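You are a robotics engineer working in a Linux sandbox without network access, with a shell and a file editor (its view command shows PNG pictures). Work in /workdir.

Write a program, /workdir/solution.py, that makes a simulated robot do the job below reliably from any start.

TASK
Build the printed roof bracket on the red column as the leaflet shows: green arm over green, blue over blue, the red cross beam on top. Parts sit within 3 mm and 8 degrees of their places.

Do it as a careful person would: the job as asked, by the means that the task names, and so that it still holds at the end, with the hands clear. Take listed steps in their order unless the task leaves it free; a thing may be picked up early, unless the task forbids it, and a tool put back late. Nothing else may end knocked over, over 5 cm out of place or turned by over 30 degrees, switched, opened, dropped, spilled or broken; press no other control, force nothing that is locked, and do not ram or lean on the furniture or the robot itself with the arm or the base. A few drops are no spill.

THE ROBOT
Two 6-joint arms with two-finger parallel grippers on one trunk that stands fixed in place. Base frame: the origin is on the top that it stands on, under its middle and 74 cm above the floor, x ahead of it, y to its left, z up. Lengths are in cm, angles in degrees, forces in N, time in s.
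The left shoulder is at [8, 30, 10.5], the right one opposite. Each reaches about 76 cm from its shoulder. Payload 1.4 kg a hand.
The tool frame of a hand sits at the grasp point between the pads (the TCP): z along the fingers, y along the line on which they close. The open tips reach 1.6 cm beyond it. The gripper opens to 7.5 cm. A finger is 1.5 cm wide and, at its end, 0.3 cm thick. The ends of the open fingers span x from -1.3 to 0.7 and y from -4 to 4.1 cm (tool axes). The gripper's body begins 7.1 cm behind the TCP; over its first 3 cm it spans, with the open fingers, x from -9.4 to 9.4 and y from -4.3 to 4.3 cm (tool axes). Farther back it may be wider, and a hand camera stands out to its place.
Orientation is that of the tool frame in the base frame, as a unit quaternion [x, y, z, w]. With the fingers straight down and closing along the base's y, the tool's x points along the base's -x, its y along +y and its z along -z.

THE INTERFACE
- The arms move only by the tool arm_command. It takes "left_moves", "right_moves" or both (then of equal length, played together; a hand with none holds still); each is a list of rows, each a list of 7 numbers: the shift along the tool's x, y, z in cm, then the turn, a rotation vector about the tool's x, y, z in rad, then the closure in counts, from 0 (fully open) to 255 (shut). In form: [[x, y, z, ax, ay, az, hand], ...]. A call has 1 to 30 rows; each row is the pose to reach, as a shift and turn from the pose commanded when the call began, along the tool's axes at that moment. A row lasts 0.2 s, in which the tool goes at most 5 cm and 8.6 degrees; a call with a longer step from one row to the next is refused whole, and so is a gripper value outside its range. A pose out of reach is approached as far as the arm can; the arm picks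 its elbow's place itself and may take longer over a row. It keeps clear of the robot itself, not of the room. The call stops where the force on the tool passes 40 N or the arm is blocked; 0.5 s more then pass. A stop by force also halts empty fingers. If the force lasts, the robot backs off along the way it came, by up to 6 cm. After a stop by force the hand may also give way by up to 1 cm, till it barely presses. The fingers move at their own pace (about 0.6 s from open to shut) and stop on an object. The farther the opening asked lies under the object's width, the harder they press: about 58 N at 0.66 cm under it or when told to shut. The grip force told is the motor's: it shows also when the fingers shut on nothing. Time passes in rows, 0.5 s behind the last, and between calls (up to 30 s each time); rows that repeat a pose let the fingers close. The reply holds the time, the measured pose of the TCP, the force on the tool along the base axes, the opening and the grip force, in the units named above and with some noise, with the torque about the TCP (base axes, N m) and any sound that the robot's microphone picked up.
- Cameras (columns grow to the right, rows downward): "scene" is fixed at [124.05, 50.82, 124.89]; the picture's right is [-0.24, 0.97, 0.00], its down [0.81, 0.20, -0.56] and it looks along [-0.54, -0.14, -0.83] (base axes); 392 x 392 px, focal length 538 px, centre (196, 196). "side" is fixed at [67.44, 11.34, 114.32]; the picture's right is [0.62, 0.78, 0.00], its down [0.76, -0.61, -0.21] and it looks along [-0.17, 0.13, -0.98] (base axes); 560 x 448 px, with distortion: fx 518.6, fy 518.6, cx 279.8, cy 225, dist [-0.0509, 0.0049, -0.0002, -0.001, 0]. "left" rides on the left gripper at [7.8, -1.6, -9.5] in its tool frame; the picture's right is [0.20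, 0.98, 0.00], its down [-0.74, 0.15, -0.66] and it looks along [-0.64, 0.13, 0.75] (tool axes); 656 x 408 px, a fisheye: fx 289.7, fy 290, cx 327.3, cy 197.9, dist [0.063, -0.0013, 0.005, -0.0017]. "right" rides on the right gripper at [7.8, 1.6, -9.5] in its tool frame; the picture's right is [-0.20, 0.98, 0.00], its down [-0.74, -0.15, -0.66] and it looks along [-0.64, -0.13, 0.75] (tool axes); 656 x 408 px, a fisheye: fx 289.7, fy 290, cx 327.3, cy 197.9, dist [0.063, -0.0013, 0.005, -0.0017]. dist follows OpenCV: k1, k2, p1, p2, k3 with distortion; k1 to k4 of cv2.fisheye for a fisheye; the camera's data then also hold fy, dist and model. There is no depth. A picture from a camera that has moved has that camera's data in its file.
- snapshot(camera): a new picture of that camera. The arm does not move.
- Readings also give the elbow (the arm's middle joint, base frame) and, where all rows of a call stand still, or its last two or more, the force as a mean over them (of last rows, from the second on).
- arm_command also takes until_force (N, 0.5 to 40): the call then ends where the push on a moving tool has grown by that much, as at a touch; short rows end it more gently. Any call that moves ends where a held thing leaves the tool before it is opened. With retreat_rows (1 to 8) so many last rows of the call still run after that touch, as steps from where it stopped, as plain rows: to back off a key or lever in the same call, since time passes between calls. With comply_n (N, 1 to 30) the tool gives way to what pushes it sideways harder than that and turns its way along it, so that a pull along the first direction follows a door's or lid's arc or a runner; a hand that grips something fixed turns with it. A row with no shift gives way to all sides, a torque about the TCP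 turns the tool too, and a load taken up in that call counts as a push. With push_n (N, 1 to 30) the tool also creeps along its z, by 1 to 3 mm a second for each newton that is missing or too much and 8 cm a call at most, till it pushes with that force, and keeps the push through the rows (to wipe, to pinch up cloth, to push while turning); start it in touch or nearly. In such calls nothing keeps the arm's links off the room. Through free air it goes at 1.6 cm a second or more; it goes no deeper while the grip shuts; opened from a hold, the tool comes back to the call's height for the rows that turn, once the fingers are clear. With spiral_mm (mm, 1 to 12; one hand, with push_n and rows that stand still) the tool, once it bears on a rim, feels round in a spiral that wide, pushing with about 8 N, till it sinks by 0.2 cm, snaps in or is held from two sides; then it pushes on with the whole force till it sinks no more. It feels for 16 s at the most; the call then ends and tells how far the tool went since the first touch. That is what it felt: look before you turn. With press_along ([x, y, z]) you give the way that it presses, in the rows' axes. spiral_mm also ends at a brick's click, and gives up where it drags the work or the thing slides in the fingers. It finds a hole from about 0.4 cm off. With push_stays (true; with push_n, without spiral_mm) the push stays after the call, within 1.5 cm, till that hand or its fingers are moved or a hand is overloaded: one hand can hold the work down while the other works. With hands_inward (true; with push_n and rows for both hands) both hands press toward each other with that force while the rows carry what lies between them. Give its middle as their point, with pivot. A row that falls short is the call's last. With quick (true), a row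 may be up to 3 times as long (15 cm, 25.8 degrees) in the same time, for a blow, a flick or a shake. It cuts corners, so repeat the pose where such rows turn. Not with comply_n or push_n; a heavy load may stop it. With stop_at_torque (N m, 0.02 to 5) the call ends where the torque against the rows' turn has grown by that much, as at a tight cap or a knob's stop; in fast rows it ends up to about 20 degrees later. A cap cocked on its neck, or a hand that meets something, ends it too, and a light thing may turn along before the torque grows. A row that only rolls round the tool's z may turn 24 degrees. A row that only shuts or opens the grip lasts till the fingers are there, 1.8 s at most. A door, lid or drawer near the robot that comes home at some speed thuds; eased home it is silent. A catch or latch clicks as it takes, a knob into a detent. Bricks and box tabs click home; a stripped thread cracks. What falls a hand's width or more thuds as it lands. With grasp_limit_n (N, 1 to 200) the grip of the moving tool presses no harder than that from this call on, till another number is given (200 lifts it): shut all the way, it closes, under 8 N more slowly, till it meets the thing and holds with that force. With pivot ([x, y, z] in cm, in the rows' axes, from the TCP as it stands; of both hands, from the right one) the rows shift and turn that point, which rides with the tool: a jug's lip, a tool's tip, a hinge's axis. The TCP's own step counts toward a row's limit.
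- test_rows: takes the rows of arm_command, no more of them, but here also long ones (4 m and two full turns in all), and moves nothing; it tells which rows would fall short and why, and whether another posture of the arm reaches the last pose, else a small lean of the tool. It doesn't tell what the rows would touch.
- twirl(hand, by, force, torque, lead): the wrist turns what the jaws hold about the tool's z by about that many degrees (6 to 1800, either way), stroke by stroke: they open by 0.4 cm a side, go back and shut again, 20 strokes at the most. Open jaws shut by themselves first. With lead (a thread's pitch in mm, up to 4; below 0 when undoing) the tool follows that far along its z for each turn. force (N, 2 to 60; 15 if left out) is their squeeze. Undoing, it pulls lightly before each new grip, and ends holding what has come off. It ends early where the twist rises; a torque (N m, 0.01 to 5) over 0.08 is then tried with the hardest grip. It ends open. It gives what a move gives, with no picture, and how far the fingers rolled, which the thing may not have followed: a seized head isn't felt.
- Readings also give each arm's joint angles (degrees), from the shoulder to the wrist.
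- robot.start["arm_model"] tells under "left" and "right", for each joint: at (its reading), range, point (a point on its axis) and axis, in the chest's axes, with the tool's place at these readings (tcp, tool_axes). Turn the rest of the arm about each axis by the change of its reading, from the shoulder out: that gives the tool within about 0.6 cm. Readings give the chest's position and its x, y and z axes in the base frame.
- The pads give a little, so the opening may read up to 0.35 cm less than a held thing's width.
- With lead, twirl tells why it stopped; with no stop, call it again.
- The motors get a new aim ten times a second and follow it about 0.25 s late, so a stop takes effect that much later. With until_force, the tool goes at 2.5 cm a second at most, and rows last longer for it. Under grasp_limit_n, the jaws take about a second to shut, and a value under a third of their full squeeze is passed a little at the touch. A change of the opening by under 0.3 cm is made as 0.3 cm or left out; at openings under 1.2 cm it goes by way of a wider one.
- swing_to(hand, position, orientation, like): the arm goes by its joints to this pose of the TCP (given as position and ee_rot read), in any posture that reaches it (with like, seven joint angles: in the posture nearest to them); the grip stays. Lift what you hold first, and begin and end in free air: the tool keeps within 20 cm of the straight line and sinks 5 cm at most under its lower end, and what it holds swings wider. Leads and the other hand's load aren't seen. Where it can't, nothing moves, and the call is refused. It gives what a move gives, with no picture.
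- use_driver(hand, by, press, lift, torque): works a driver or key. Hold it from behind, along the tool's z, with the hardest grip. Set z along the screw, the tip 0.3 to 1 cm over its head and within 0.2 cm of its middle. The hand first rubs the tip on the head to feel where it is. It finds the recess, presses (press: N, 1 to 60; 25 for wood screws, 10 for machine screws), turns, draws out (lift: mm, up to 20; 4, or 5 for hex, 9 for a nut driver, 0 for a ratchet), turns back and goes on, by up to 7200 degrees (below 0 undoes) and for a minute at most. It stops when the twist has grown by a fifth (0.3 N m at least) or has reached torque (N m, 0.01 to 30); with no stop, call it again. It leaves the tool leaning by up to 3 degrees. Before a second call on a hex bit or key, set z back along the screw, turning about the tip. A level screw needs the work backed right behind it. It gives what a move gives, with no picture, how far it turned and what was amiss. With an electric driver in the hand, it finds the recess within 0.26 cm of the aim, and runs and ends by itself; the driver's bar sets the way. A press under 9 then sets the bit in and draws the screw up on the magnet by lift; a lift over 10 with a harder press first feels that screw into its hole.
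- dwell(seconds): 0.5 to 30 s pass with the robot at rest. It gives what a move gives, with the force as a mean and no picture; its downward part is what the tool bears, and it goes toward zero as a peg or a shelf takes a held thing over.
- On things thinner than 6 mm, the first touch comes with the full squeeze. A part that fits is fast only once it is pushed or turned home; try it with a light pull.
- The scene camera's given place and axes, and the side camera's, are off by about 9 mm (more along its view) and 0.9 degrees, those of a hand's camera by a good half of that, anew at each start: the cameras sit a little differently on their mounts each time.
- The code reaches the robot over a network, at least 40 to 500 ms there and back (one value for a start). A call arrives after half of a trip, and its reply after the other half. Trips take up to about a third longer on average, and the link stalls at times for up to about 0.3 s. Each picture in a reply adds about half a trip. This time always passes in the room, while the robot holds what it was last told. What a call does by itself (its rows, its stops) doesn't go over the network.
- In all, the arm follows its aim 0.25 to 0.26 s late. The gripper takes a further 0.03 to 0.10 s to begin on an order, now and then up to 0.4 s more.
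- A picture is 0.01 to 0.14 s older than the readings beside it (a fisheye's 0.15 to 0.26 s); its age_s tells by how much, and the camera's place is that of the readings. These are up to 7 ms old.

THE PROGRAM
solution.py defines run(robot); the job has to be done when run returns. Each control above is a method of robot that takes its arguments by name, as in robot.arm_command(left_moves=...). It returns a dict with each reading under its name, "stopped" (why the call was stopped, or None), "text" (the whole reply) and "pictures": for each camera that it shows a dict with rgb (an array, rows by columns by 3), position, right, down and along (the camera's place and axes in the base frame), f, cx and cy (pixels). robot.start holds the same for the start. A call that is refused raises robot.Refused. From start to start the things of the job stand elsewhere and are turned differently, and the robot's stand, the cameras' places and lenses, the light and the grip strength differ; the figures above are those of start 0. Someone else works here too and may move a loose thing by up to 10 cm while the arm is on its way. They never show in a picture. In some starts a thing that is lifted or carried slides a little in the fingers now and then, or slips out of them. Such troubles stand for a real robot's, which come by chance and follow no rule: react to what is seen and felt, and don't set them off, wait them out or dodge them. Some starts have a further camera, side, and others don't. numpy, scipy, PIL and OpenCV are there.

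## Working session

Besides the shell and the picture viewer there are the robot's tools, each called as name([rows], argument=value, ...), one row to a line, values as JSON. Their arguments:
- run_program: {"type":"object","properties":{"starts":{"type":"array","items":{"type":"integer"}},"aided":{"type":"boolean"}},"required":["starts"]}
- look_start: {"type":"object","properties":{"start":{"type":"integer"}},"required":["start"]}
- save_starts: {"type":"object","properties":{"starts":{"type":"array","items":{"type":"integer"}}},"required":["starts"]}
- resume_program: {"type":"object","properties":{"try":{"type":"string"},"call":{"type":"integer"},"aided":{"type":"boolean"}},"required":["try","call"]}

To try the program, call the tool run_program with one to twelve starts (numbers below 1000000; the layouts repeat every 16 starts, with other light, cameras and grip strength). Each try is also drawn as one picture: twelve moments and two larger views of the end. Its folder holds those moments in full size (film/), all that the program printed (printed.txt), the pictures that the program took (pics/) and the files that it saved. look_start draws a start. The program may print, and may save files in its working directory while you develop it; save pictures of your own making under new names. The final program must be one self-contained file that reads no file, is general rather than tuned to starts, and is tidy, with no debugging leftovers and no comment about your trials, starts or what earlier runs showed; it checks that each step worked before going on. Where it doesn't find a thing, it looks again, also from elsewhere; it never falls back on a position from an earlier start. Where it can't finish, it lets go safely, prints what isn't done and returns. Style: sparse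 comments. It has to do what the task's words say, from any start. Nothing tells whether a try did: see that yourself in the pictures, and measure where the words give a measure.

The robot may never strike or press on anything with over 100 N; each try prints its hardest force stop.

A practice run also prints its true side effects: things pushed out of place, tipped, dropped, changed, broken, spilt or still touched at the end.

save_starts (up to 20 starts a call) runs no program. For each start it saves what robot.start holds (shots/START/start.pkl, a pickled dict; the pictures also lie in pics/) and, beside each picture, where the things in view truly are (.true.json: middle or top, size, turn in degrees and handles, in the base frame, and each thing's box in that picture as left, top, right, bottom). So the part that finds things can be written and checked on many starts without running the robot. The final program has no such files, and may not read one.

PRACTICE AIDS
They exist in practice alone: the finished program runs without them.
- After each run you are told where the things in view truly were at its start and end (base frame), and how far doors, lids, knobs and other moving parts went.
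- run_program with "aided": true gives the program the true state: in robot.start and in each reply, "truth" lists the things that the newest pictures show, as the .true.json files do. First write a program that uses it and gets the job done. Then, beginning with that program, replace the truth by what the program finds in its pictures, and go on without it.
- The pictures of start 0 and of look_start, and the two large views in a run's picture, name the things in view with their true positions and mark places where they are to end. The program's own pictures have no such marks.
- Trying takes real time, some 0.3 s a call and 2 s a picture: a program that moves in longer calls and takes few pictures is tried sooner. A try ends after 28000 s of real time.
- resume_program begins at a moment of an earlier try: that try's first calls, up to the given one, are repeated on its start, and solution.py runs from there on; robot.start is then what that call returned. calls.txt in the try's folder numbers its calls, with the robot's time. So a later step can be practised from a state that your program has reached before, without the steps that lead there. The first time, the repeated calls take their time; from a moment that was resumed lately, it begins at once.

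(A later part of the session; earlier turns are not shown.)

```bash
cd /workdir && cat s/d_room.py
```

```text
# ---------------------------------------------------------------- keeping clear

def balls(radius, xs, ys, zs):
    return np.pad(box(xs, ys, zs), ((0, 0), (0, 1)), constant_values=radius)


def finger_balls():
    rows = [balls(1.5, np.linspace(-8.2, -.3, 7), [1.3], [-5.6])]
    for z in (1.45, 1.1, .7, .25, -.3, -1, -1.8, -2.7, -3.6):
        front, back, inner, outer = (np.interp(-z, -FINGER_SECTIONS[:, 0], FINGER_SECTIONS[:, k]) for k in (1, 2, 3, 4))
        r = (outer - inner) / 2
        rows.append(balls(r, np.linspace(front - r, back + r, 4 if z > .5 else 6), [inner + r], [z]))
    return np.vstack(rows)


# The arm as balls (x, y, z, radius) in the frames of its links, and one finger.
LINK_BALLS = [np.vstack([balls(2.9, [0], [0], np.arange(8, 24, 1.5)), balls(4, [0], [0], [UPPER])]),
              balls(3.5, np.linspace(5, FORE, 10), [0], [FORE_RISE]),
              balls(3.6, [0, 3, 6], [0], [-WRIST, -3.5]),
              np.vstack([balls(1.8, np.linspace(-8, -.5, 5), np.linspace(-2.9, 2.9, 4), [-8.6]),
                         balls(3.3, [-4.4], [0], [-11.5, -14, -16.6]), balls(1.5, [1.5, 3.5], [0], [-10.3])])]
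CAMERA_BALLS = np.array([[8.4, 1.7, -10.3, 1.9], [5.8, 1.2, -10.3, 1.5]])
FINGER_BALLS = finger_balls()
FAR = 3.
TOWER = np.array([0, -5, 68, 86, 0, 0]) * DEG
Solid = namedtuple('Solid', 'shape T padding', defaults=[0.])
Load = namedtuple('Load', 'kind T')


def within_limits(q):
    return np.clip(q, np.maximum(LOWEST + DEG, (-9, -9, STRAIGHT + 10 * DEG, -9, -9, -9)), HIGHEST - DEG)


def solids_of(kind, T, padding=0.):
    return [Solid(shape, T, padding) for shape in SHAPES[kind]]


class Room:
    """Tells how far the arm and its load stay from everything else, and finds ways through."""

    def __init__(self, scene, idle_hand, idle_q):
        self.scene, self.random, self.failures = scene, np.random.default_rng(0), []
        self.hand_balls = np.vstack([LINK_BALLS[3], CAMERA_BALLS * (1, np.sign(scene.mount[1, 3]), 1, 1)])
        idle = np.vstack([apply(T, b[:, :3]) for T, b in zip(links(idle_hand, idle_q), LINK_BALLS)]
                         + [FOOT[idle_hand], links(idle_hand, idle_q)[3][:3, 3]])
        foot = shift(*FOOT[scene.hand][:2])
        pieces = [(idle[:, None] + box((-6, 6), (-5, 5), (-4, 4))).reshape(-1, 3),
                  discs((4.6, 0), (4.6, 9), sides=12), discs((4.6, 9), (5.3, 20), (6.3, 40), (6.3, 90), sides=12),
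                  apply(foot, box((-4.5, 4.5), (-10.5, 10.5), (0, 1.5))), apply(foot, discs((4.5, 0), (4.5, 7), sides=8))]
        self.robot = [Solid(Shape(OTHER, [piece], step=9), np.eye(4)) for piece in pieces]
        self.stray_base = Shape(OTHER, [discs((19, 0), (19, 2.2), (12, 8.3), sides=12)], step=9)
        self.stray_part = Shape(OTHER, [discs((19, 0), (19, 2.5), sides=12)], step=9)

    def solids(self, without=()):
        scene = self.scene
        solids = self.robot + [s for p in scene.parts if p is not scene.held and p not in without
                               for s in solids_of(p.kind, p.T)]
        if scene.leaflet is not None:
            solids.append(Solid(LEAFLET, scene.leaflet))
        return solids + [Solid(self.stray_base if kind == 'base' else self.stray_part, shift(*scene.last_seen[kind][:2]))
                         for kind in scene.missing() if kind in scene.last_seen and (kind == 'base' or not scene.held)]

    def gaps(self, q, opening, solids, load=None):
        """For each posture the free distance, up to FAR, to each solid, to the arm itself and to the table."""
        frames = self.scene.links(q)
        half = np.broadcast_to(opening, len(q)) / 2
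        groups = list(zip(frames, LINK_BALLS[:3] + [self.hand_balls]))
        groups += [(frames[3] @ shift(y=side * half), FINGER_BALLS * (1, side, 1, 1)) for side in (-1, 1)]
        if load:
            shape = SHAPES[load.kind][0]
            groups.append((frames[3] @ load.T, np.pad(shape.points[::8], ((0, 0), (0, 1)), constant_values=.1)))
        free = np.full((len(q), len(solids) + 2), FAR)
        limits = np.array([(c.min(0), c.max(0)) for s in solids for c in [apply(s.T, s.shape.corners)]]).reshape(-1, 2, 3)
        for k, (frame, spheres) in enumerate(groups):
            P, r = apply(frame, spheres[:, :3]), spheres[:, 3]
            reach = r.max() + FAR
            near = ((P.min(1)[:, None] - reach < limits[:, 1]) & (P.max(1)[:, None] + reach > limits[:, 0])).all(2)
            for i in np.flatnonzero(near.any(0)):
                rows = np.flatnonzero(near[:, i])
                n, m = np.nonzero(norm(P[rows] - np.clip(P[rows], *limits[i]), axis=2) < r + FAR)
                shape, T, padding = solids[i]
                np.minimum.at(free[:, i], rows[n], shape.distance(apply(inv(T), P[rows[n], m])) - r[m] - padding)
            if k > 1:
                local = apply(inv(frames[0]), P)
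                beside = norm(local - np.clip(local, 0, (0, 0, UPPER)), axis=2) - r - 4.5
                free[:, -2] = np.minimum(free[:, -2], beside.min(1))
            free[:, -1] = np.minimum(free[:, -1], (P[..., 2] - r).min(1))
        return free

    def apart(self, a, b):
        """A rough measure of how far the hand travels between postures."""
        weights = np.array([25, 20, 15, 12, 12, 9])
        return distance(links(self.scene.hand, a)[3], links(self.scene.hand, b)[3]) + .5 * norm((a - b) * weights, axis=-1)

    def stations(self, start, goal, count):
        random, ends = self.random, self.scene.tool(np.array([start, goal]))
        above = shift(z=np.array([1.5, 3, 5, 8, 12]))[:, None] @ ends
        moves = random.normal(size=(count, 6)) * random.uniform(.2, 1, (count, 1)) * (6, 6, 6, .3, .3, .3)
        around_ends = [shift(*m[:2], abs(m[2])) @ ends[i % 2] @ exp(m * (0, 0, 0, 1, 1, 1)) for i, m in enumerate(moves)]
        q, slack = self.scene.joints_for(np.concatenate([above.reshape(-1, 4, 4), around_ends]))
        between = start + (goal - start) * np.clip(random.uniform(-.15, 1.15, (count, 1)), 0, 1)
        between += (TOWER - between) * (0, 1, 1, 1, 1, 0) * random.uniform(0, 1, (count, 1)) ** 1.5
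        between += random.normal(size=(count, 6)) * random.uniform(0, 1, (count, 1)) * np.array([8, 8, 10, 14, 12, 12]) * DEG
        return np.vstack([q[slack > DEG], within_limits(between)])

    def thread(self, ends, clear):
        """Stations through narrow places: trees of free legs grow from both ends until they meet."""
        nodes, ways, random = ends, [[0], [1]], self.random
        for side in [0, 1] * 20:
            mine, others = ([i for i, way in enumerate(ways) if way[0] == s] for s in (side, 1 - side))
            joins = others[-3:] + list(random.choice(others, 3))
            nearby = nodes[random.choice(mine[-40:], 40)] + random.normal(size=(40, 6)) * np.array([8, 10, 14, 18, 20, 25]) * DEG
            targets = np.vstack([nodes[joins], within_limits(nearby), self.stations(*ends, 4)[-4:]])
            lengths = self.apart(targets[:, None], nodes[mine])
            origins, lengths = np.array(mine)[lengths.argmin(1)], lengths.min(1) + 1e-6
            legs, done, alive = targets - nodes[origins], np.zeros(len(targets)), np.arange(len(targets))
            while len(alive):
                onward = np.minimum(1, done[alive] + 1.2 / lengths[alive])
                free = clear(nodes[origins[alive]] + onward[:, None] * legs[alive])
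                done[alive[free]] = onward[free]
                alive = alive[free & (onward < 1)]
            for k, join in enumerate(joins):
                if done[k] == 1:
                    return nodes[ways[origins[k]][1:] + ways[join][1:]]
            grown = np.flatnonzero(done * lengths > 2)
            ways += [ways[origins[k]] + [len(ways) + n] for n, k in enumerate(grown)]
            nodes = np.vstack([nodes, nodes[origins[grown]] + .8 * done[grown, None] * legs[grown]])
        return nodes[:0]

    def route(self, start, goal, opening, load=None):
        """Straight legs in joint space, each as postures with their free distances."""
        solids, ends, table = self.solids(), np.array([start, goal]), self.scene.table
        tight = self.gaps(ends, opening, solids, load)

        def inland(q):
            return table.lookup(table.room, (self.scene.tool(q) @ load.T)[:, :3, 3]) if load else np.full(len(q), 9.)

        def check(q, extra=0.):
            free = self.gaps(q, opening, solids, load)
            away = self.apart(q[:, None], ends)[..., None]
            needed = np.minimum(margin, (tight - .15 + margin / 15 * away).min(1))
            over_table = inland(q) >= np.minimum(5 * (margin - 1), (inland(ends) - 1 + away[..., 0] / 10).min(1))
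            return (free >= needed + extra).all(1) & over_table, free.min(1)

        for count, margin in ((30, 1.8), (50, 1.8), (0, 1.8), (0, 1.3), (0, .8)):
            nodes = self.stations(start, goal, count) if count else self.thread(ends, lambda q: check(q, .1)[0])
            nodes = np.vstack([ends, nodes[check(nodes)[0]]])
            cost, legs = self.apart(nodes[:, None], nodes) + 2, {}
            for _ in range(2 * count or 400):
                before = dijkstra(cost, indices=0, return_predecessors=True)[1]
                if before[1] < 0:
                    break
                way = [1]
                while way[0]:
                    way.insert(0, before[way[0]])
                for i, j in zip(way, way[1:]):
                    if (i, j) not in legs:
                        q = np.linspace(nodes[i], nodes[j], 3 + int(cost[i, j] / 1.5))
                        clear, free = check(q)
                        if not clear.all():
                            cost[i, j] = cost[j, i] = np.inf
                            break
                        legs[i, j] = q, free
                else:
                    return [legs[leg] for leg in zip(way, way[1:])]
        self.failures.append(goal)
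        raise Setback('no free way')


# ---------------------------------------------------------------- grasps

PAD_MIDDLE = np.array([-.4, 0, .7])
PAD = np.array([[x, 0, z] for z in np.arange(1.5, -1, -.2) for x in np.arange(.4, max(-1.9, z - 2.2), -.2)])
WIDTH = {kind: 1.74 if kind == 'cross beam' else 2 * shapes[-1].high[1] for kind, shapes in SHAPES.items()}
SPARE, LIFT = .8, 3.5


def span(kind, grasps):
    """How wide the part is between the fingers in each grasp."""
    widths = np.array([.8, WIDTH[kind], 2.41] if 'arm' in kind else [WIDTH[kind]] * 3)
    return widths[np.abs(grasps[..., :3, 1]).argmax(-1)]


def grasp_table(kind, frames, middle=PAD_MIDDLE, least=.6):
    """Tool poses, in the part's frame, that close along the y of the frames, and how well each holds the part."""
    poses = (np.array(frames)[:, None] @ turn(Y, np.arange(0, 360, 7.5) * DEG) @ DOWN @ shift(*-middle)).reshape(-1, 4, 4)
    pads = apply(poses @ shift(y=span(kind, poses) / 2 - .05), PAD)
    touch = SHAPES[kind][-1].distance(pads.reshape(-1, 3)).reshape(len(poses), -1) < 0
    area = touch.sum(1) * .04
    centre = (apply(poses, PAD) * touch[..., None]).sum(1) / touch.sum(1, keepdims=True).clip(1)
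    lever = norm(centre[:, :2], axis=1) * (span(kind, poses) > 1)
    merits = np.minimum(area, 2.6) / 1.3 - .15 * lever - .1 * np.maximum(0, lever - 5)
    return poses[area > least], merits[area > least]


def level_grasps(kind, along, heights):
    sides = QUARTER[:2 if kind == 'block' else 1]
    return grasp_table(kind, [side @ shift(x, 0, z) for side in sides for x in along for z in heights])


def usual_grasps(kind):
    half = int(SHAPES[kind][0].high[0])
    along = np.arange(1 - half, half) if half < 7 else np.r_[1 - half:half:1.5, -2.4, 2.4]
    along = {'base': [0], 'block': [0], 'cap': [-1.6, 0, 1.6]}.get(kind, along)
    heights = {'base': (5, 5.8), 'block': (1.15, 1.4, 1.65), 'cap': (1.7, 2.1)}.get(kind, (1.25, 1.55, 1.85))
    return level_grasps(kind, along, heights)


def tumbled_grasps(kind):
    """Grasps of a part that lies otherwise than upright. An arm on its side can only be set upright by a peg."""
    if 'arm' not in kind:
        across, heights = ((-.7, -.35, 0, .35, .7), (.6, .9, 1.3)) if kind == 'block' else ((-1.6, 0, 1.6), (1.2, 1.7, 2.1))
        return level_grasps(kind, across, heights)
    peg = SHAPES[kind][0].high[0] - PEG_INSET
    body = grasp_table(kind, [shift(x, y, 1.2) @ turn(X, angle) for x in (-2.8, 2.8)
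                              for y, angle in ((-.4, np.pi / 2), (.4, np.pi / 2), (0, 0))])
    pegs = grasp_table(kind, [shift(x, y, z) @ QUARTER[1] for x in (-peg, peg) for y in (-.36, -.18, 0, .18, .36)
                              for z in (2.95, 3.02, 3.1)], np.array([0, 0, 1.6]), .15)
    return np.concatenate([body[0], pegs[0]]), np.r_[body[1], 12 * np.minimum(pegs[1] - .3, 0)]


GRASPS = {kind: usual_grasps(kind) for kind in SHAPES}
TUMBLED_GRASPS = {kind: GRASPS[kind] if kind in ('base', 'cross beam') else tumbled_grasps(kind) for kind in GRASPS}


def grasps_at(kind, T):
    return (GRASPS if T[2, 2] > .8 else TUMBLED_GRASPS)[kind]


def twins(kind):
    return np.array(QUARTER[::4 // FOLDS[kind]])


def spare_for(skew):
    return SPARE + 1.8 * abs(skew)


def skewed(kind, grasps, angle):
    """Grasps of an upright part with one finger higher than the other. The closing fingers tip the part to suit."""
    frames = shift(z=1.5) @ turn(Z, np.arctan2(-grasps[:, 0, 1], grasps[:, 1, 1]))
    rise = (WIDTH[kind] + spare_for(angle)) / 2 * abs(np.sin(angle))
    return shift(z=rise) @ frames @ turn(X, angle) @ inv(frames) @ grasps


def rate(room, kind, T, grasps, solids, ease=0., spare=SPARE):
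    """How well each grasp suits the part at this pose (-inf: not at all), and the turn of the part that suits best."""
    tools = T @ twins(kind)[:, None] @ grasps
    score = np.full(tools.shape[:2], -np.inf)
    index = np.argwhere(tools[..., 2, 2] < -.4)
    lifted = shift(z=np.linspace(0, LIFT, 4))[:, None] @ tools[tuple(index.T)]
    q, slack = room.scene.joints_for(lifted)
    slack = slack.min(0) / DEG
    alive, free = np.flatnonzero(slack > 2 - 10 * ease), np.full(len(index), FAR)
    widths = span(kind, grasps)[index[:, 1]]
    for postures in q:
        if len(alive):
            gaps = room.gaps(postures[alive], widths[alive] + spare, solids + solids_of(kind, T)) + ease
            gaps[:, -3] += .25 * (widths[alive] < 1) + 2 * ease
            free[alive] = np.minimum(free[alive], np.delete(gaps, (-3, -1), 1).min(1))
            alive = alive[(gaps.min(1) > .2) & (gaps[:, -3] > .3) & (gaps[:, -1] > .28)]
    lean = np.arcsin(-lifted[0, alive, 2, 0]) / (45 * DEG)
    failed = sum(np.exp(-room.apart(q[:, alive], posture).min(0) / 4) for posture in room.failures[-6:])
    score[tuple(index[alive].T)] = (np.minimum(free[alive], 1.2) + np.minimum(slack[alive] / 8, 1)
                                    - .6 * (lean - .1) ** 2 - .7 * failed - 2.2)
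    return score.max(0), twins(kind)[score.argmax(0)]


SHUT_TIPS = np.array([[x, side * np.interp(z, (-2, 0, 1.6), (1., .53, .2)), z] for side in (-1, 1)
                      for z in np.arange(1.6, -1.5, -.25) for x in np.linspace(.5, max(-3.5, z - 2.1), 9)])
PRESS = .8


def drags(room, part):
    """Tool poses in which the flat of the shut fingers bears on the part's top, where it does, and their merits."""
    scene, centre, shape = room.scene, part.centre(), part.shapes[0]
    out = centre - FOOT[scene.hand]
    frame = shift(*centre[:2], apply(part.T, shape.corners)[:, 2].max()) @ turn(Z, np.arctan2(out[1], out[0]))
    ahead, aside, swing, pitch, roll = np.array(list(itertools.product(
        np.arange(.8, 4.4, .5), np.arange(-1.5, 1.6, .5), (-24, -12, 0, 12, 24), range(38, 75, 4),
        (-110, -100, -90, -80, -70, 70, 80, 90, 100, 110)))).T
    tools = (frame @ shift(ahead, aside) @ turn(Z, swing * DEG) @ turn(Y, -pitch * DEG) @ DOWN @ turn(Z, roll * DEG)
             @ shift(z=-1.6))
    slack = scene.joints_for(tools)[1]
    keep = room.random.permutation(np.flatnonzero(slack > 0))[:4000]
    tools, sky = tools[keep], apply(inv(part.T), centre[None] + (0, 0, 1000))[0]
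    sight = apply(inv(part.T) @ tools, SHUT_TIPS) - sky
    drops = shape.cast(sky, unit(sight).reshape(-1, 3)).reshape(sight.shape[:2]) - norm(sight, axis=2)
    first, drop = drops.argmin(1), np.minimum(drops.min(1), 9)
    tools = shift(z=-drop) @ tools
    touch = (apply(tools, SHUT_TIPS[first, None])[:, 0] - centre) * (1, 1, 0)
    slack = scene.joints_for(shift(z=np.array([[-PRESS], [0], [2.5]])) @ tools)[1].min(0) / DEG
    on_flat = 1.6 - SHUT_TIPS[first, 2]
    # The part can't tip sideways if the flat is close above it on both sides of its middle.
    across, close = apply(inv(frame) @ tools, SHUT_TIPS)[..., 1], drops < drop[:, None] + .35
    cover = np.minimum(np.where(close, across, -3).max(1), np.where(close, -across, -3).max(1))
    merits = (.8 * np.minimum(on_flat, .8) + .4 * np.minimum(on_flat, 2) + 1.2 * np.minimum(cover, 1.3)
              - .01 * np.abs(np.abs(roll[keep]) - 90) - .015 * pitch[keep] + .05 * np.minimum(slack, 10))
    usable = (drop < 9) & (norm(touch, axis=1) > .7) & (slack > 0)
    return tools[usable], touch[usable], merits[usable]
```

```bash
cd /workdir && cat s/a_geometry.py
```

```text
"""Builds the printed roof bracket on the column with one arm and its hand camera.

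Lengths are in cm, angles in radians, poses are 4 x 4 matrices. The table top is z = 0.
"""
import itertools
from collections import Counter, namedtuple

import cv2
import numpy as np
from scipy.sparse.csgraph import dijkstra
from scipy.spatial import ConvexHull
from scipy.spatial.transform import Rotation

DEG = np.pi / 180
X, Y, Z = 0, 1, 2
norm = np.linalg.norm


class Setback(Exception):
    """A step didn't work out and has to be planned anew."""


class Lost(Setback):
    """A part doesn't show where it was."""

    def __init__(self, part):
        super().__init__(f'the {part.kind} does not show where it was')
        self.part = part


class Jammed(Setback):
    """A part doesn't sink into its place."""


class Awkward(Setback):
    def __init__(self, part):
        super().__init__(f'the {part.kind} cannot be put there as it is held')


class Stuck(Exception):
    """The job can't be finished."""


# ---------------------------------------------------------------- poses

def shift(x=0., y=0., z=0.):
    T = np.tile(np.eye(4), np.broadcast(x, y, z).shape + (1, 1))
    T[..., 0, 3], T[..., 1, 3], T[..., 2, 3] = x, y, z
    return T


def turn(axis, angle):
    T = np.tile(np.eye(4), np.shape(angle) + (1, 1))
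    i, j = (axis + 1) % 3, (axis + 2) % 3
    T[..., i, i] = T[..., j, j] = np.cos(angle)
    T[..., j, i] = np.sin(angle)
    T[..., i, j] = -T[..., j, i]
    return T


def pose(rotation, position):
    T = shift(*position)
    T[..., :3, :3] = rotation
    return T


def inv(T):
    return np.linalg.inv(T)


def exp(twist):
    return pose(Rotation.from_rotvec(twist[..., 3:]).as_matrix(), twist[..., :3].T)


def log(T):
    return np.concatenate([T[..., :3, 3], Rotation.from_matrix(T[..., :3, :3]).as_rotvec()], -1)


def adjoint(T):
    R = T[:3, :3]
    return np.block([[R, np.cross(T[:3, 3], R.T).T], [np.zeros((3, 3)), R]])


def apply(T, points):
    return points @ np.swapaxes(T[..., :3, :3], -1, -2) + T[..., None, :3, 3]


def unit(v):
    return v / (norm(v, axis=-1, keepdims=True) + 1e-12)


def heading(T):
    return np.arctan2(T[1, 0], T[0, 0])


def distance(A, B):
    return norm(A[..., :3, 3] - B[..., :3, 3], axis=-1)


# ---------------------------------------------------------------- the arm

FOOT = {'left': np.array([6., 30., 10.5]), 'right': np.array([6., -30., 10.5])}
UPPER, FORE, FORE_RISE, WRIST = 26.403, 24.497, 6.002, 7.401
STRAIGHT = np.arctan2(FORE_RISE, FORE)
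DOWN = turn(Y, np.pi)
FLANGE = shift(-4.4, 0, -16.63) @ DOWN
LOWEST = np.array([-148, -88, 2, -88, -88, -118]) * DEG
HIGHEST = np.array([148, 118, 175, 88, 88, 118]) * DEG


def links(hand, q):
    upper = shift(*FOOT[hand]) @ turn(Z, q[..., 0]) @ shift(2) @ turn(Y, q[..., 1])
    fore = upper @ shift(z=UPPER) @ turn(Y, q[..., 2] - np.pi / 2)
    wrist = fore @ shift(FORE, 0, FORE_RISE) @ turn(Y, q[..., 3] - np.pi / 2)
    tool = wrist @ shift(z=-WRIST) @ turn(X, q[..., 4]) @ turn(Z, q[..., 5]) @ FLANGE
    return upper, fore, wrist, tool


def joints_for(hand, T):
    """Joint angles for tool poses, and how far (cm) each lies beyond the stretched arm."""
    T = T @ inv(FLANGE)
    w = T[..., :3, 3] - FOOT[hand]
    swivel = np.arctan2(w[..., 1], w[..., 0])
    M = turn(Z, -swivel) @ T
    pitch = np.arctan2(M[..., 0, 2], M[..., 2, 2])
    r = np.hypot(w[..., 0], w[..., 1]) - 2 + WRIST * np.sin(pitch)
    z = w[..., 2] + WRIST * np.cos(pitch)
    fore = np.hypot(FORE, FORE_RISE)
    bend = np.arccos(np.clip((r * r + z * z - UPPER ** 2 - fore ** 2) / (2 * UPPER * fore), -1, 1))
    shoulder = np.arctan2(r, z) - np.arctan2(fore * np.sin(bend), UPPER + fore * np.cos(bend))
    elbow = bend + STRAIGHT
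    q = [swivel, shoulder, elbow, pitch + np.pi - shoulder - elbow,
         -np.arcsin(np.clip(M[..., 1, 2], -1, 1)), np.arctan2(M[..., 1, 0], M[..., 1, 1])]
    return np.stack(q, -1), np.hypot(r, z) - UPPER - fore


def gravity_load(hand, q):
    """The weight's torque on joints 2 to 6, each in parts of its usual size."""
    upper, fore, wrist, tool = links(hand, q)
    grip = tool @ shift(-4.4, 0, -9)
    roll = wrist @ shift(z=-WRIST)
    masses = [(1.4, upper @ shift(z=UPPER / 2)), (1., fore @ shift(FORE / 2, 0, 3)), (.47, wrist), (.4, roll),
              (.5, grip), (.1, tool @ shift(6, 0, -9))]
    axes = [(upper, Y, 0, 50), (fore, Y, 1, 50), (wrist, Y, 3, 10), (roll, X, 4, 5), (grip, Z, 5, 2)]
    return np.stack([sum(m * np.cross(A[..., :3, k], T[..., :3, 3] - A[..., :3, 3])[..., 2] for m, T in masses[first:])
                     / usual for A, k, first, usual in axes], -1)


def read_pose(reply, hand):
    return pose(Rotation.from_quat(reply[hand + '_ee_rot']).as_matrix(), reply[hand + '_position'])


def read_joints(reply, hand):
    """The joint readings, made finer with the reading of the tool's place."""
    a, side = np.array(reply[hand + '_joint angles'], float), 1 if hand == 'right' else -1
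    q = np.array([side * a[0], a[1], a[3], a[4], -side * (a[5] - 90), -side * a[6]]) * DEG
    p = links(hand, q + np.vstack([np.zeros(6), 1e-5 * np.eye(6)]))[3][:, :3, 3]
    J = (p[1:] - p[0]).T / 1e-5
    return q + J.T @ np.linalg.solve(J @ J.T + 200 * np.eye(3), np.array(reply[hand + '_position']) - p[0])


# ---------------------------------------------------------------- shapes

OTHER, RED, ORANGE, YELLOW, GREEN, BLUE, GREY, DARK, WOOD = range(9)


class Shape:
    """A union of convex pieces, with samples along its edges."""

    def __init__(self, colour, pieces, step=.12):
        self.colour, self.pieces, self.step = colour, pieces, step
        planes, samples = [], []
        for v in pieces:
            hull = ConvexHull(v)
            eq = hull.equations
            planes.append(eq[np.unique(eq.round(4) + 0., axis=0, return_index=True)[1]])
            for f, k in np.ndindex(*hull.neighbors.shape):
                g = hull.neighbors[f, k]
                if g > f and eq[f, :3] @ eq[g, :3] < .9999:
                    a, b = v[np.delete(hull.simplices[f], k)]
                    n = max(1, int(norm(b - a) / step))
                    along = a + (np.arange(n)[:, None] + .5) / n * (b - a)
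                    samples.append(np.c_[along, np.tile(np.r_[unit(b - a), eq[f, :3], eq[g, :3]], (n, 1))])
        self.planes = np.vstack(planes)
        self.first = np.cumsum([0] + [len(p) for p in planes])[:-1]
        self.corners = np.vstack(pieces)
        self.bounds = np.array([[v.min(0) for v in pieces], [v.max(0) for v in pieces]])
        s = np.vstack(samples)
        across = .02 * unit(s[:, 6:9] - s[:, 9:])
        s = s[(self.distance(s[:, :3] + across) > 1e-4) & (self.distance(s[:, :3] - across) > 1e-4)]
        self.points, self.tangents, self.faces1, self.faces2 = np.split(s, 4, axis=1)
        self.low, self.high = self.corners.min(0), self.corners.max(0)
        self.centre = (self.low + self.high) / 2
        self.radius = norm(self.corners - self.centre, axis=1).max()

    def distance(self, points):
        """A lower bound of each point's distance, negative inside."""
        planes = np.maximum.reduceat(points @ self.planes[:, :3].T + self.planes[:, 3], self.first, axis=1)
        boxes = norm(points[:, None] - np.clip(points[:, None], *self.bounds), axis=2)
        return np.where(planes > 0, np.maximum(planes, boxes), planes).min(1)

    def cast(self, origin, rays):
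        depth = np.full(len(rays), np.inf)
        w = self.centre - origin
        near = np.flatnonzero(w @ w - (rays @ w) ** 2 < self.radius ** 2)
        if len(near):
            slope = rays[near] @ self.planes[:, :3].T
            slope[np.abs(slope) < 1e-9] = 1e-9
            t = -(self.planes[:, :3] @ origin + self.planes[:, 3]) / slope
            enter = np.maximum.reduceat(np.where(slope < 0, t, -np.inf), self.first, axis=1)
            leave = np.minimum.reduceat(np.where(slope > 0, t, np.inf), self.first, axis=1)
            depth[near] = np.where((enter < leave) & (enter > 0), enter, np.inf).min(1)
        return depth


def box(xs, ys, zs):
    return np.array(list(itertools.product(xs, ys, zs)), float)


def tiers(*levels, x=0.):
    return np.vstack([box((x - half, x + half), (-half, half), [z]) for half, z in levels])


def discs(*levels, sides=32):
    angles = np.arange(sides) * 2 * np.pi / sides
    return np.vstack([np.c_[r * np.cos(angles), r * np.sin(angles), np.full(sides, z)] for r, z in levels])


def bar(profile, half):
    return np.array([[x, y, z] for x, z in profile for y in (-half, half)], float)


def around(piece, quarters):
    return [apply(turn(Z, k * np.pi / 2), piece) for k in quarters]


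PEG_INSET = 1.4


def arm_shape(colour, half):
    end = [(half - 1.85, 0), (half - .48, .52), (half, 1.29), (half, 2.41)]
    if colour == GREEN:
        notch, middle = [(.95, 0), (.95, 2.26), (1.1, 2.41)], (0, 1.2)
    else:
        notch, middle = [(1.1, 0), (.95, .15), (.95, 2.41)], (1.2, 2.41)
    peg = tiers((.4, 2.41), (.4, 3.), (.3, 3.1), x=half - PEG_INSET)
    return Shape(colour, around(bar(notch + end, .9), (0, 2)) + around(peg, (0, 2))
                 + [box((-.95, .95), (-.9, .9), middle)])


PLATE = np.vstack([tiers((6.6, 0), (6.8, 2.2))] + around(box((-7, 7), (-6.8, 6.8), (.35, 2.)), (0, 1)))
CAP_EAR = np.vstack([box((.94, 2.8), (.94, 2.8), (1.8, 2.8)), box((1.1, 2.8), (1.1, 2.8), [3.])])
BLOCK_WALL = bar([(.94, 1.21), (1.5, 1.21), (1.5, 2.1), (1.1, 2.1), (.94, 1.94)], 1.5)
SHAPES = {
    'base': [Shape(GREY, [PLATE, discs((3., 2.2), (2.45, 3.), sides=16)]),
             Shape(RED, [discs((2.19, 3.), (2.19, 7.2)), tiers((.8, 7.2), (.8, 8.13), (.68, 8.25))])],
    'cap': [Shape(ORANGE, [tiers((2.1, 0), (2.8, 1.22), (2.8, 1.8))] + around(CAP_EAR, range(4)))],
    'block': [Shape(YELLOW, [tiers((1., 0), (1.5, .82), (1.5, 1.21))] + around(BLOCK_WALL, (1, 3)))],
    'short green arm': [arm_shape(GREEN, 6.2)],
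    'short blue arm': [arm_shape(BLUE, 6.2)],
    'long green arm': [arm_shape(GREEN, 10.2)],
    'long blue arm': [arm_shape(BLUE, 10.2)],
    'cross beam': [Shape(RED, around(box((-10.8, 10.8), (-.87, .87), (.03, 1.97)), (0, 1)))],
}
COUNT = {kind: 8 if kind == 'block' else 1 for kind in SHAPES}
FOLDS = {kind: 4 if kind in ('base', 'cap', 'cross beam') else 2 for kind in SHAPES}

# The leaflet's steps: what goes where on the base, how deep it sinks in, and which earlier places bear or centre it.
Place = namedtuple('Place', 'kind pose depth supports guides', defaults=[()])
QUARTER = [turn(Z, k * np.pi / 2) for k in range(4)]
PLACES = ([Place('cap', shift(z=7.2), 1.05, ()),
           Place('short green arm', shift(z=9.), 1.2, (0,)),
           Place('short blue arm', QUARTER[1] @ shift(z=9.), 2.4, (0, 1))]
          + [Place('block', QUARTER[k] @ shift(4.8, 0, 11.4), .7, (1 + k % 2,)) for k in range(4)]
          + [Place('long green arm', shift(z=12.6), .9, (3, 5), (4, 6)),
             Place('long blue arm', QUARTER[1] @ shift(z=12.6), 2.4, (4, 6, 7))]
          + [Place('block', QUARTER[k] @ shift(8.8, 0, 15.), .7, (7 + k % 2,)) for k in range(4)]
          + [Place('cross beam', shift(z=16.2), .9, (9, 10, 11, 12))])

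# The leaflet leans back from its lower edge, which runs along its x.
LEAFLET_LEAN = turn(X, -27 * DEG)
LEAFLET = Shape(GREY, [apply(LEAFLET_LEAN, box((-21, 21), (0, .3), (0, 30.2))), box((-21, 21), (0, 19.3), (0, .5)),
                       np.vstack([box((-16, 16), (0, 19.3), [0]), box((-16, 16), [13.5], [26.5])])], step=2)

# A finger by its sections in the tool frame: z, front x, back x, inner y, outer y in front, outer y behind.
FINGER_SECTIONS = np.array([[1.6, .54, -.5, -.08, .19, .19], [1.45, .52, -.76, -.07, .28, .28],
                            [0, .43, -2.31, .01, .55, .5], [-2, .52, -4.05, .12, 1.08, .9],
                            [-4.3, .5, -6.13, .25, 2.1, 1.6]])


def finger_shape(side):
    rings = [np.array([[front, side * inner, z], [back, side * inner, z], [front, side * a, z], [back, side * b, z]])
             for z, front, back, inner, a, b in FINGER_SECTIONS]
    return Shape(DARK, [np.vstack(pair) for pair in zip(rings, rings[1:])])


FINGERS = {side: finger_shape(side) for side in (-1, 1)}
KNUCKLES = {side: Shape(OTHER, [box((-9.8, 1.2), (0, 5 * side), (-8, -3.7))], step=2) for side in (-1, 1)}
PALM = Shape(OTHER, [box((-9.8, 1.2), (-6.8, 6.8), (-8, -6.6))], step=2)


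def tilts(kind, angles):
    """Poses of a part on the table, tilted by each of the angles (in degrees) in each way that differs."""
    shape = SHAPES[kind][0]
    poses = [turn(axis, angle * DEG) @ shift(*-shape.centre) for angle in angles for axis in (X, Y)
             if (axis == X or (kind == 'block' and angle % 180)) and (kind != 'cross beam' or angle < 20)]
    return [shift(z=-apply(T, shape.corners)[:, 2].min()) @ T for T in poses]


def levelled(T):
    return shift(*T[:2, 3]) @ turn(Z, heading(T))
```

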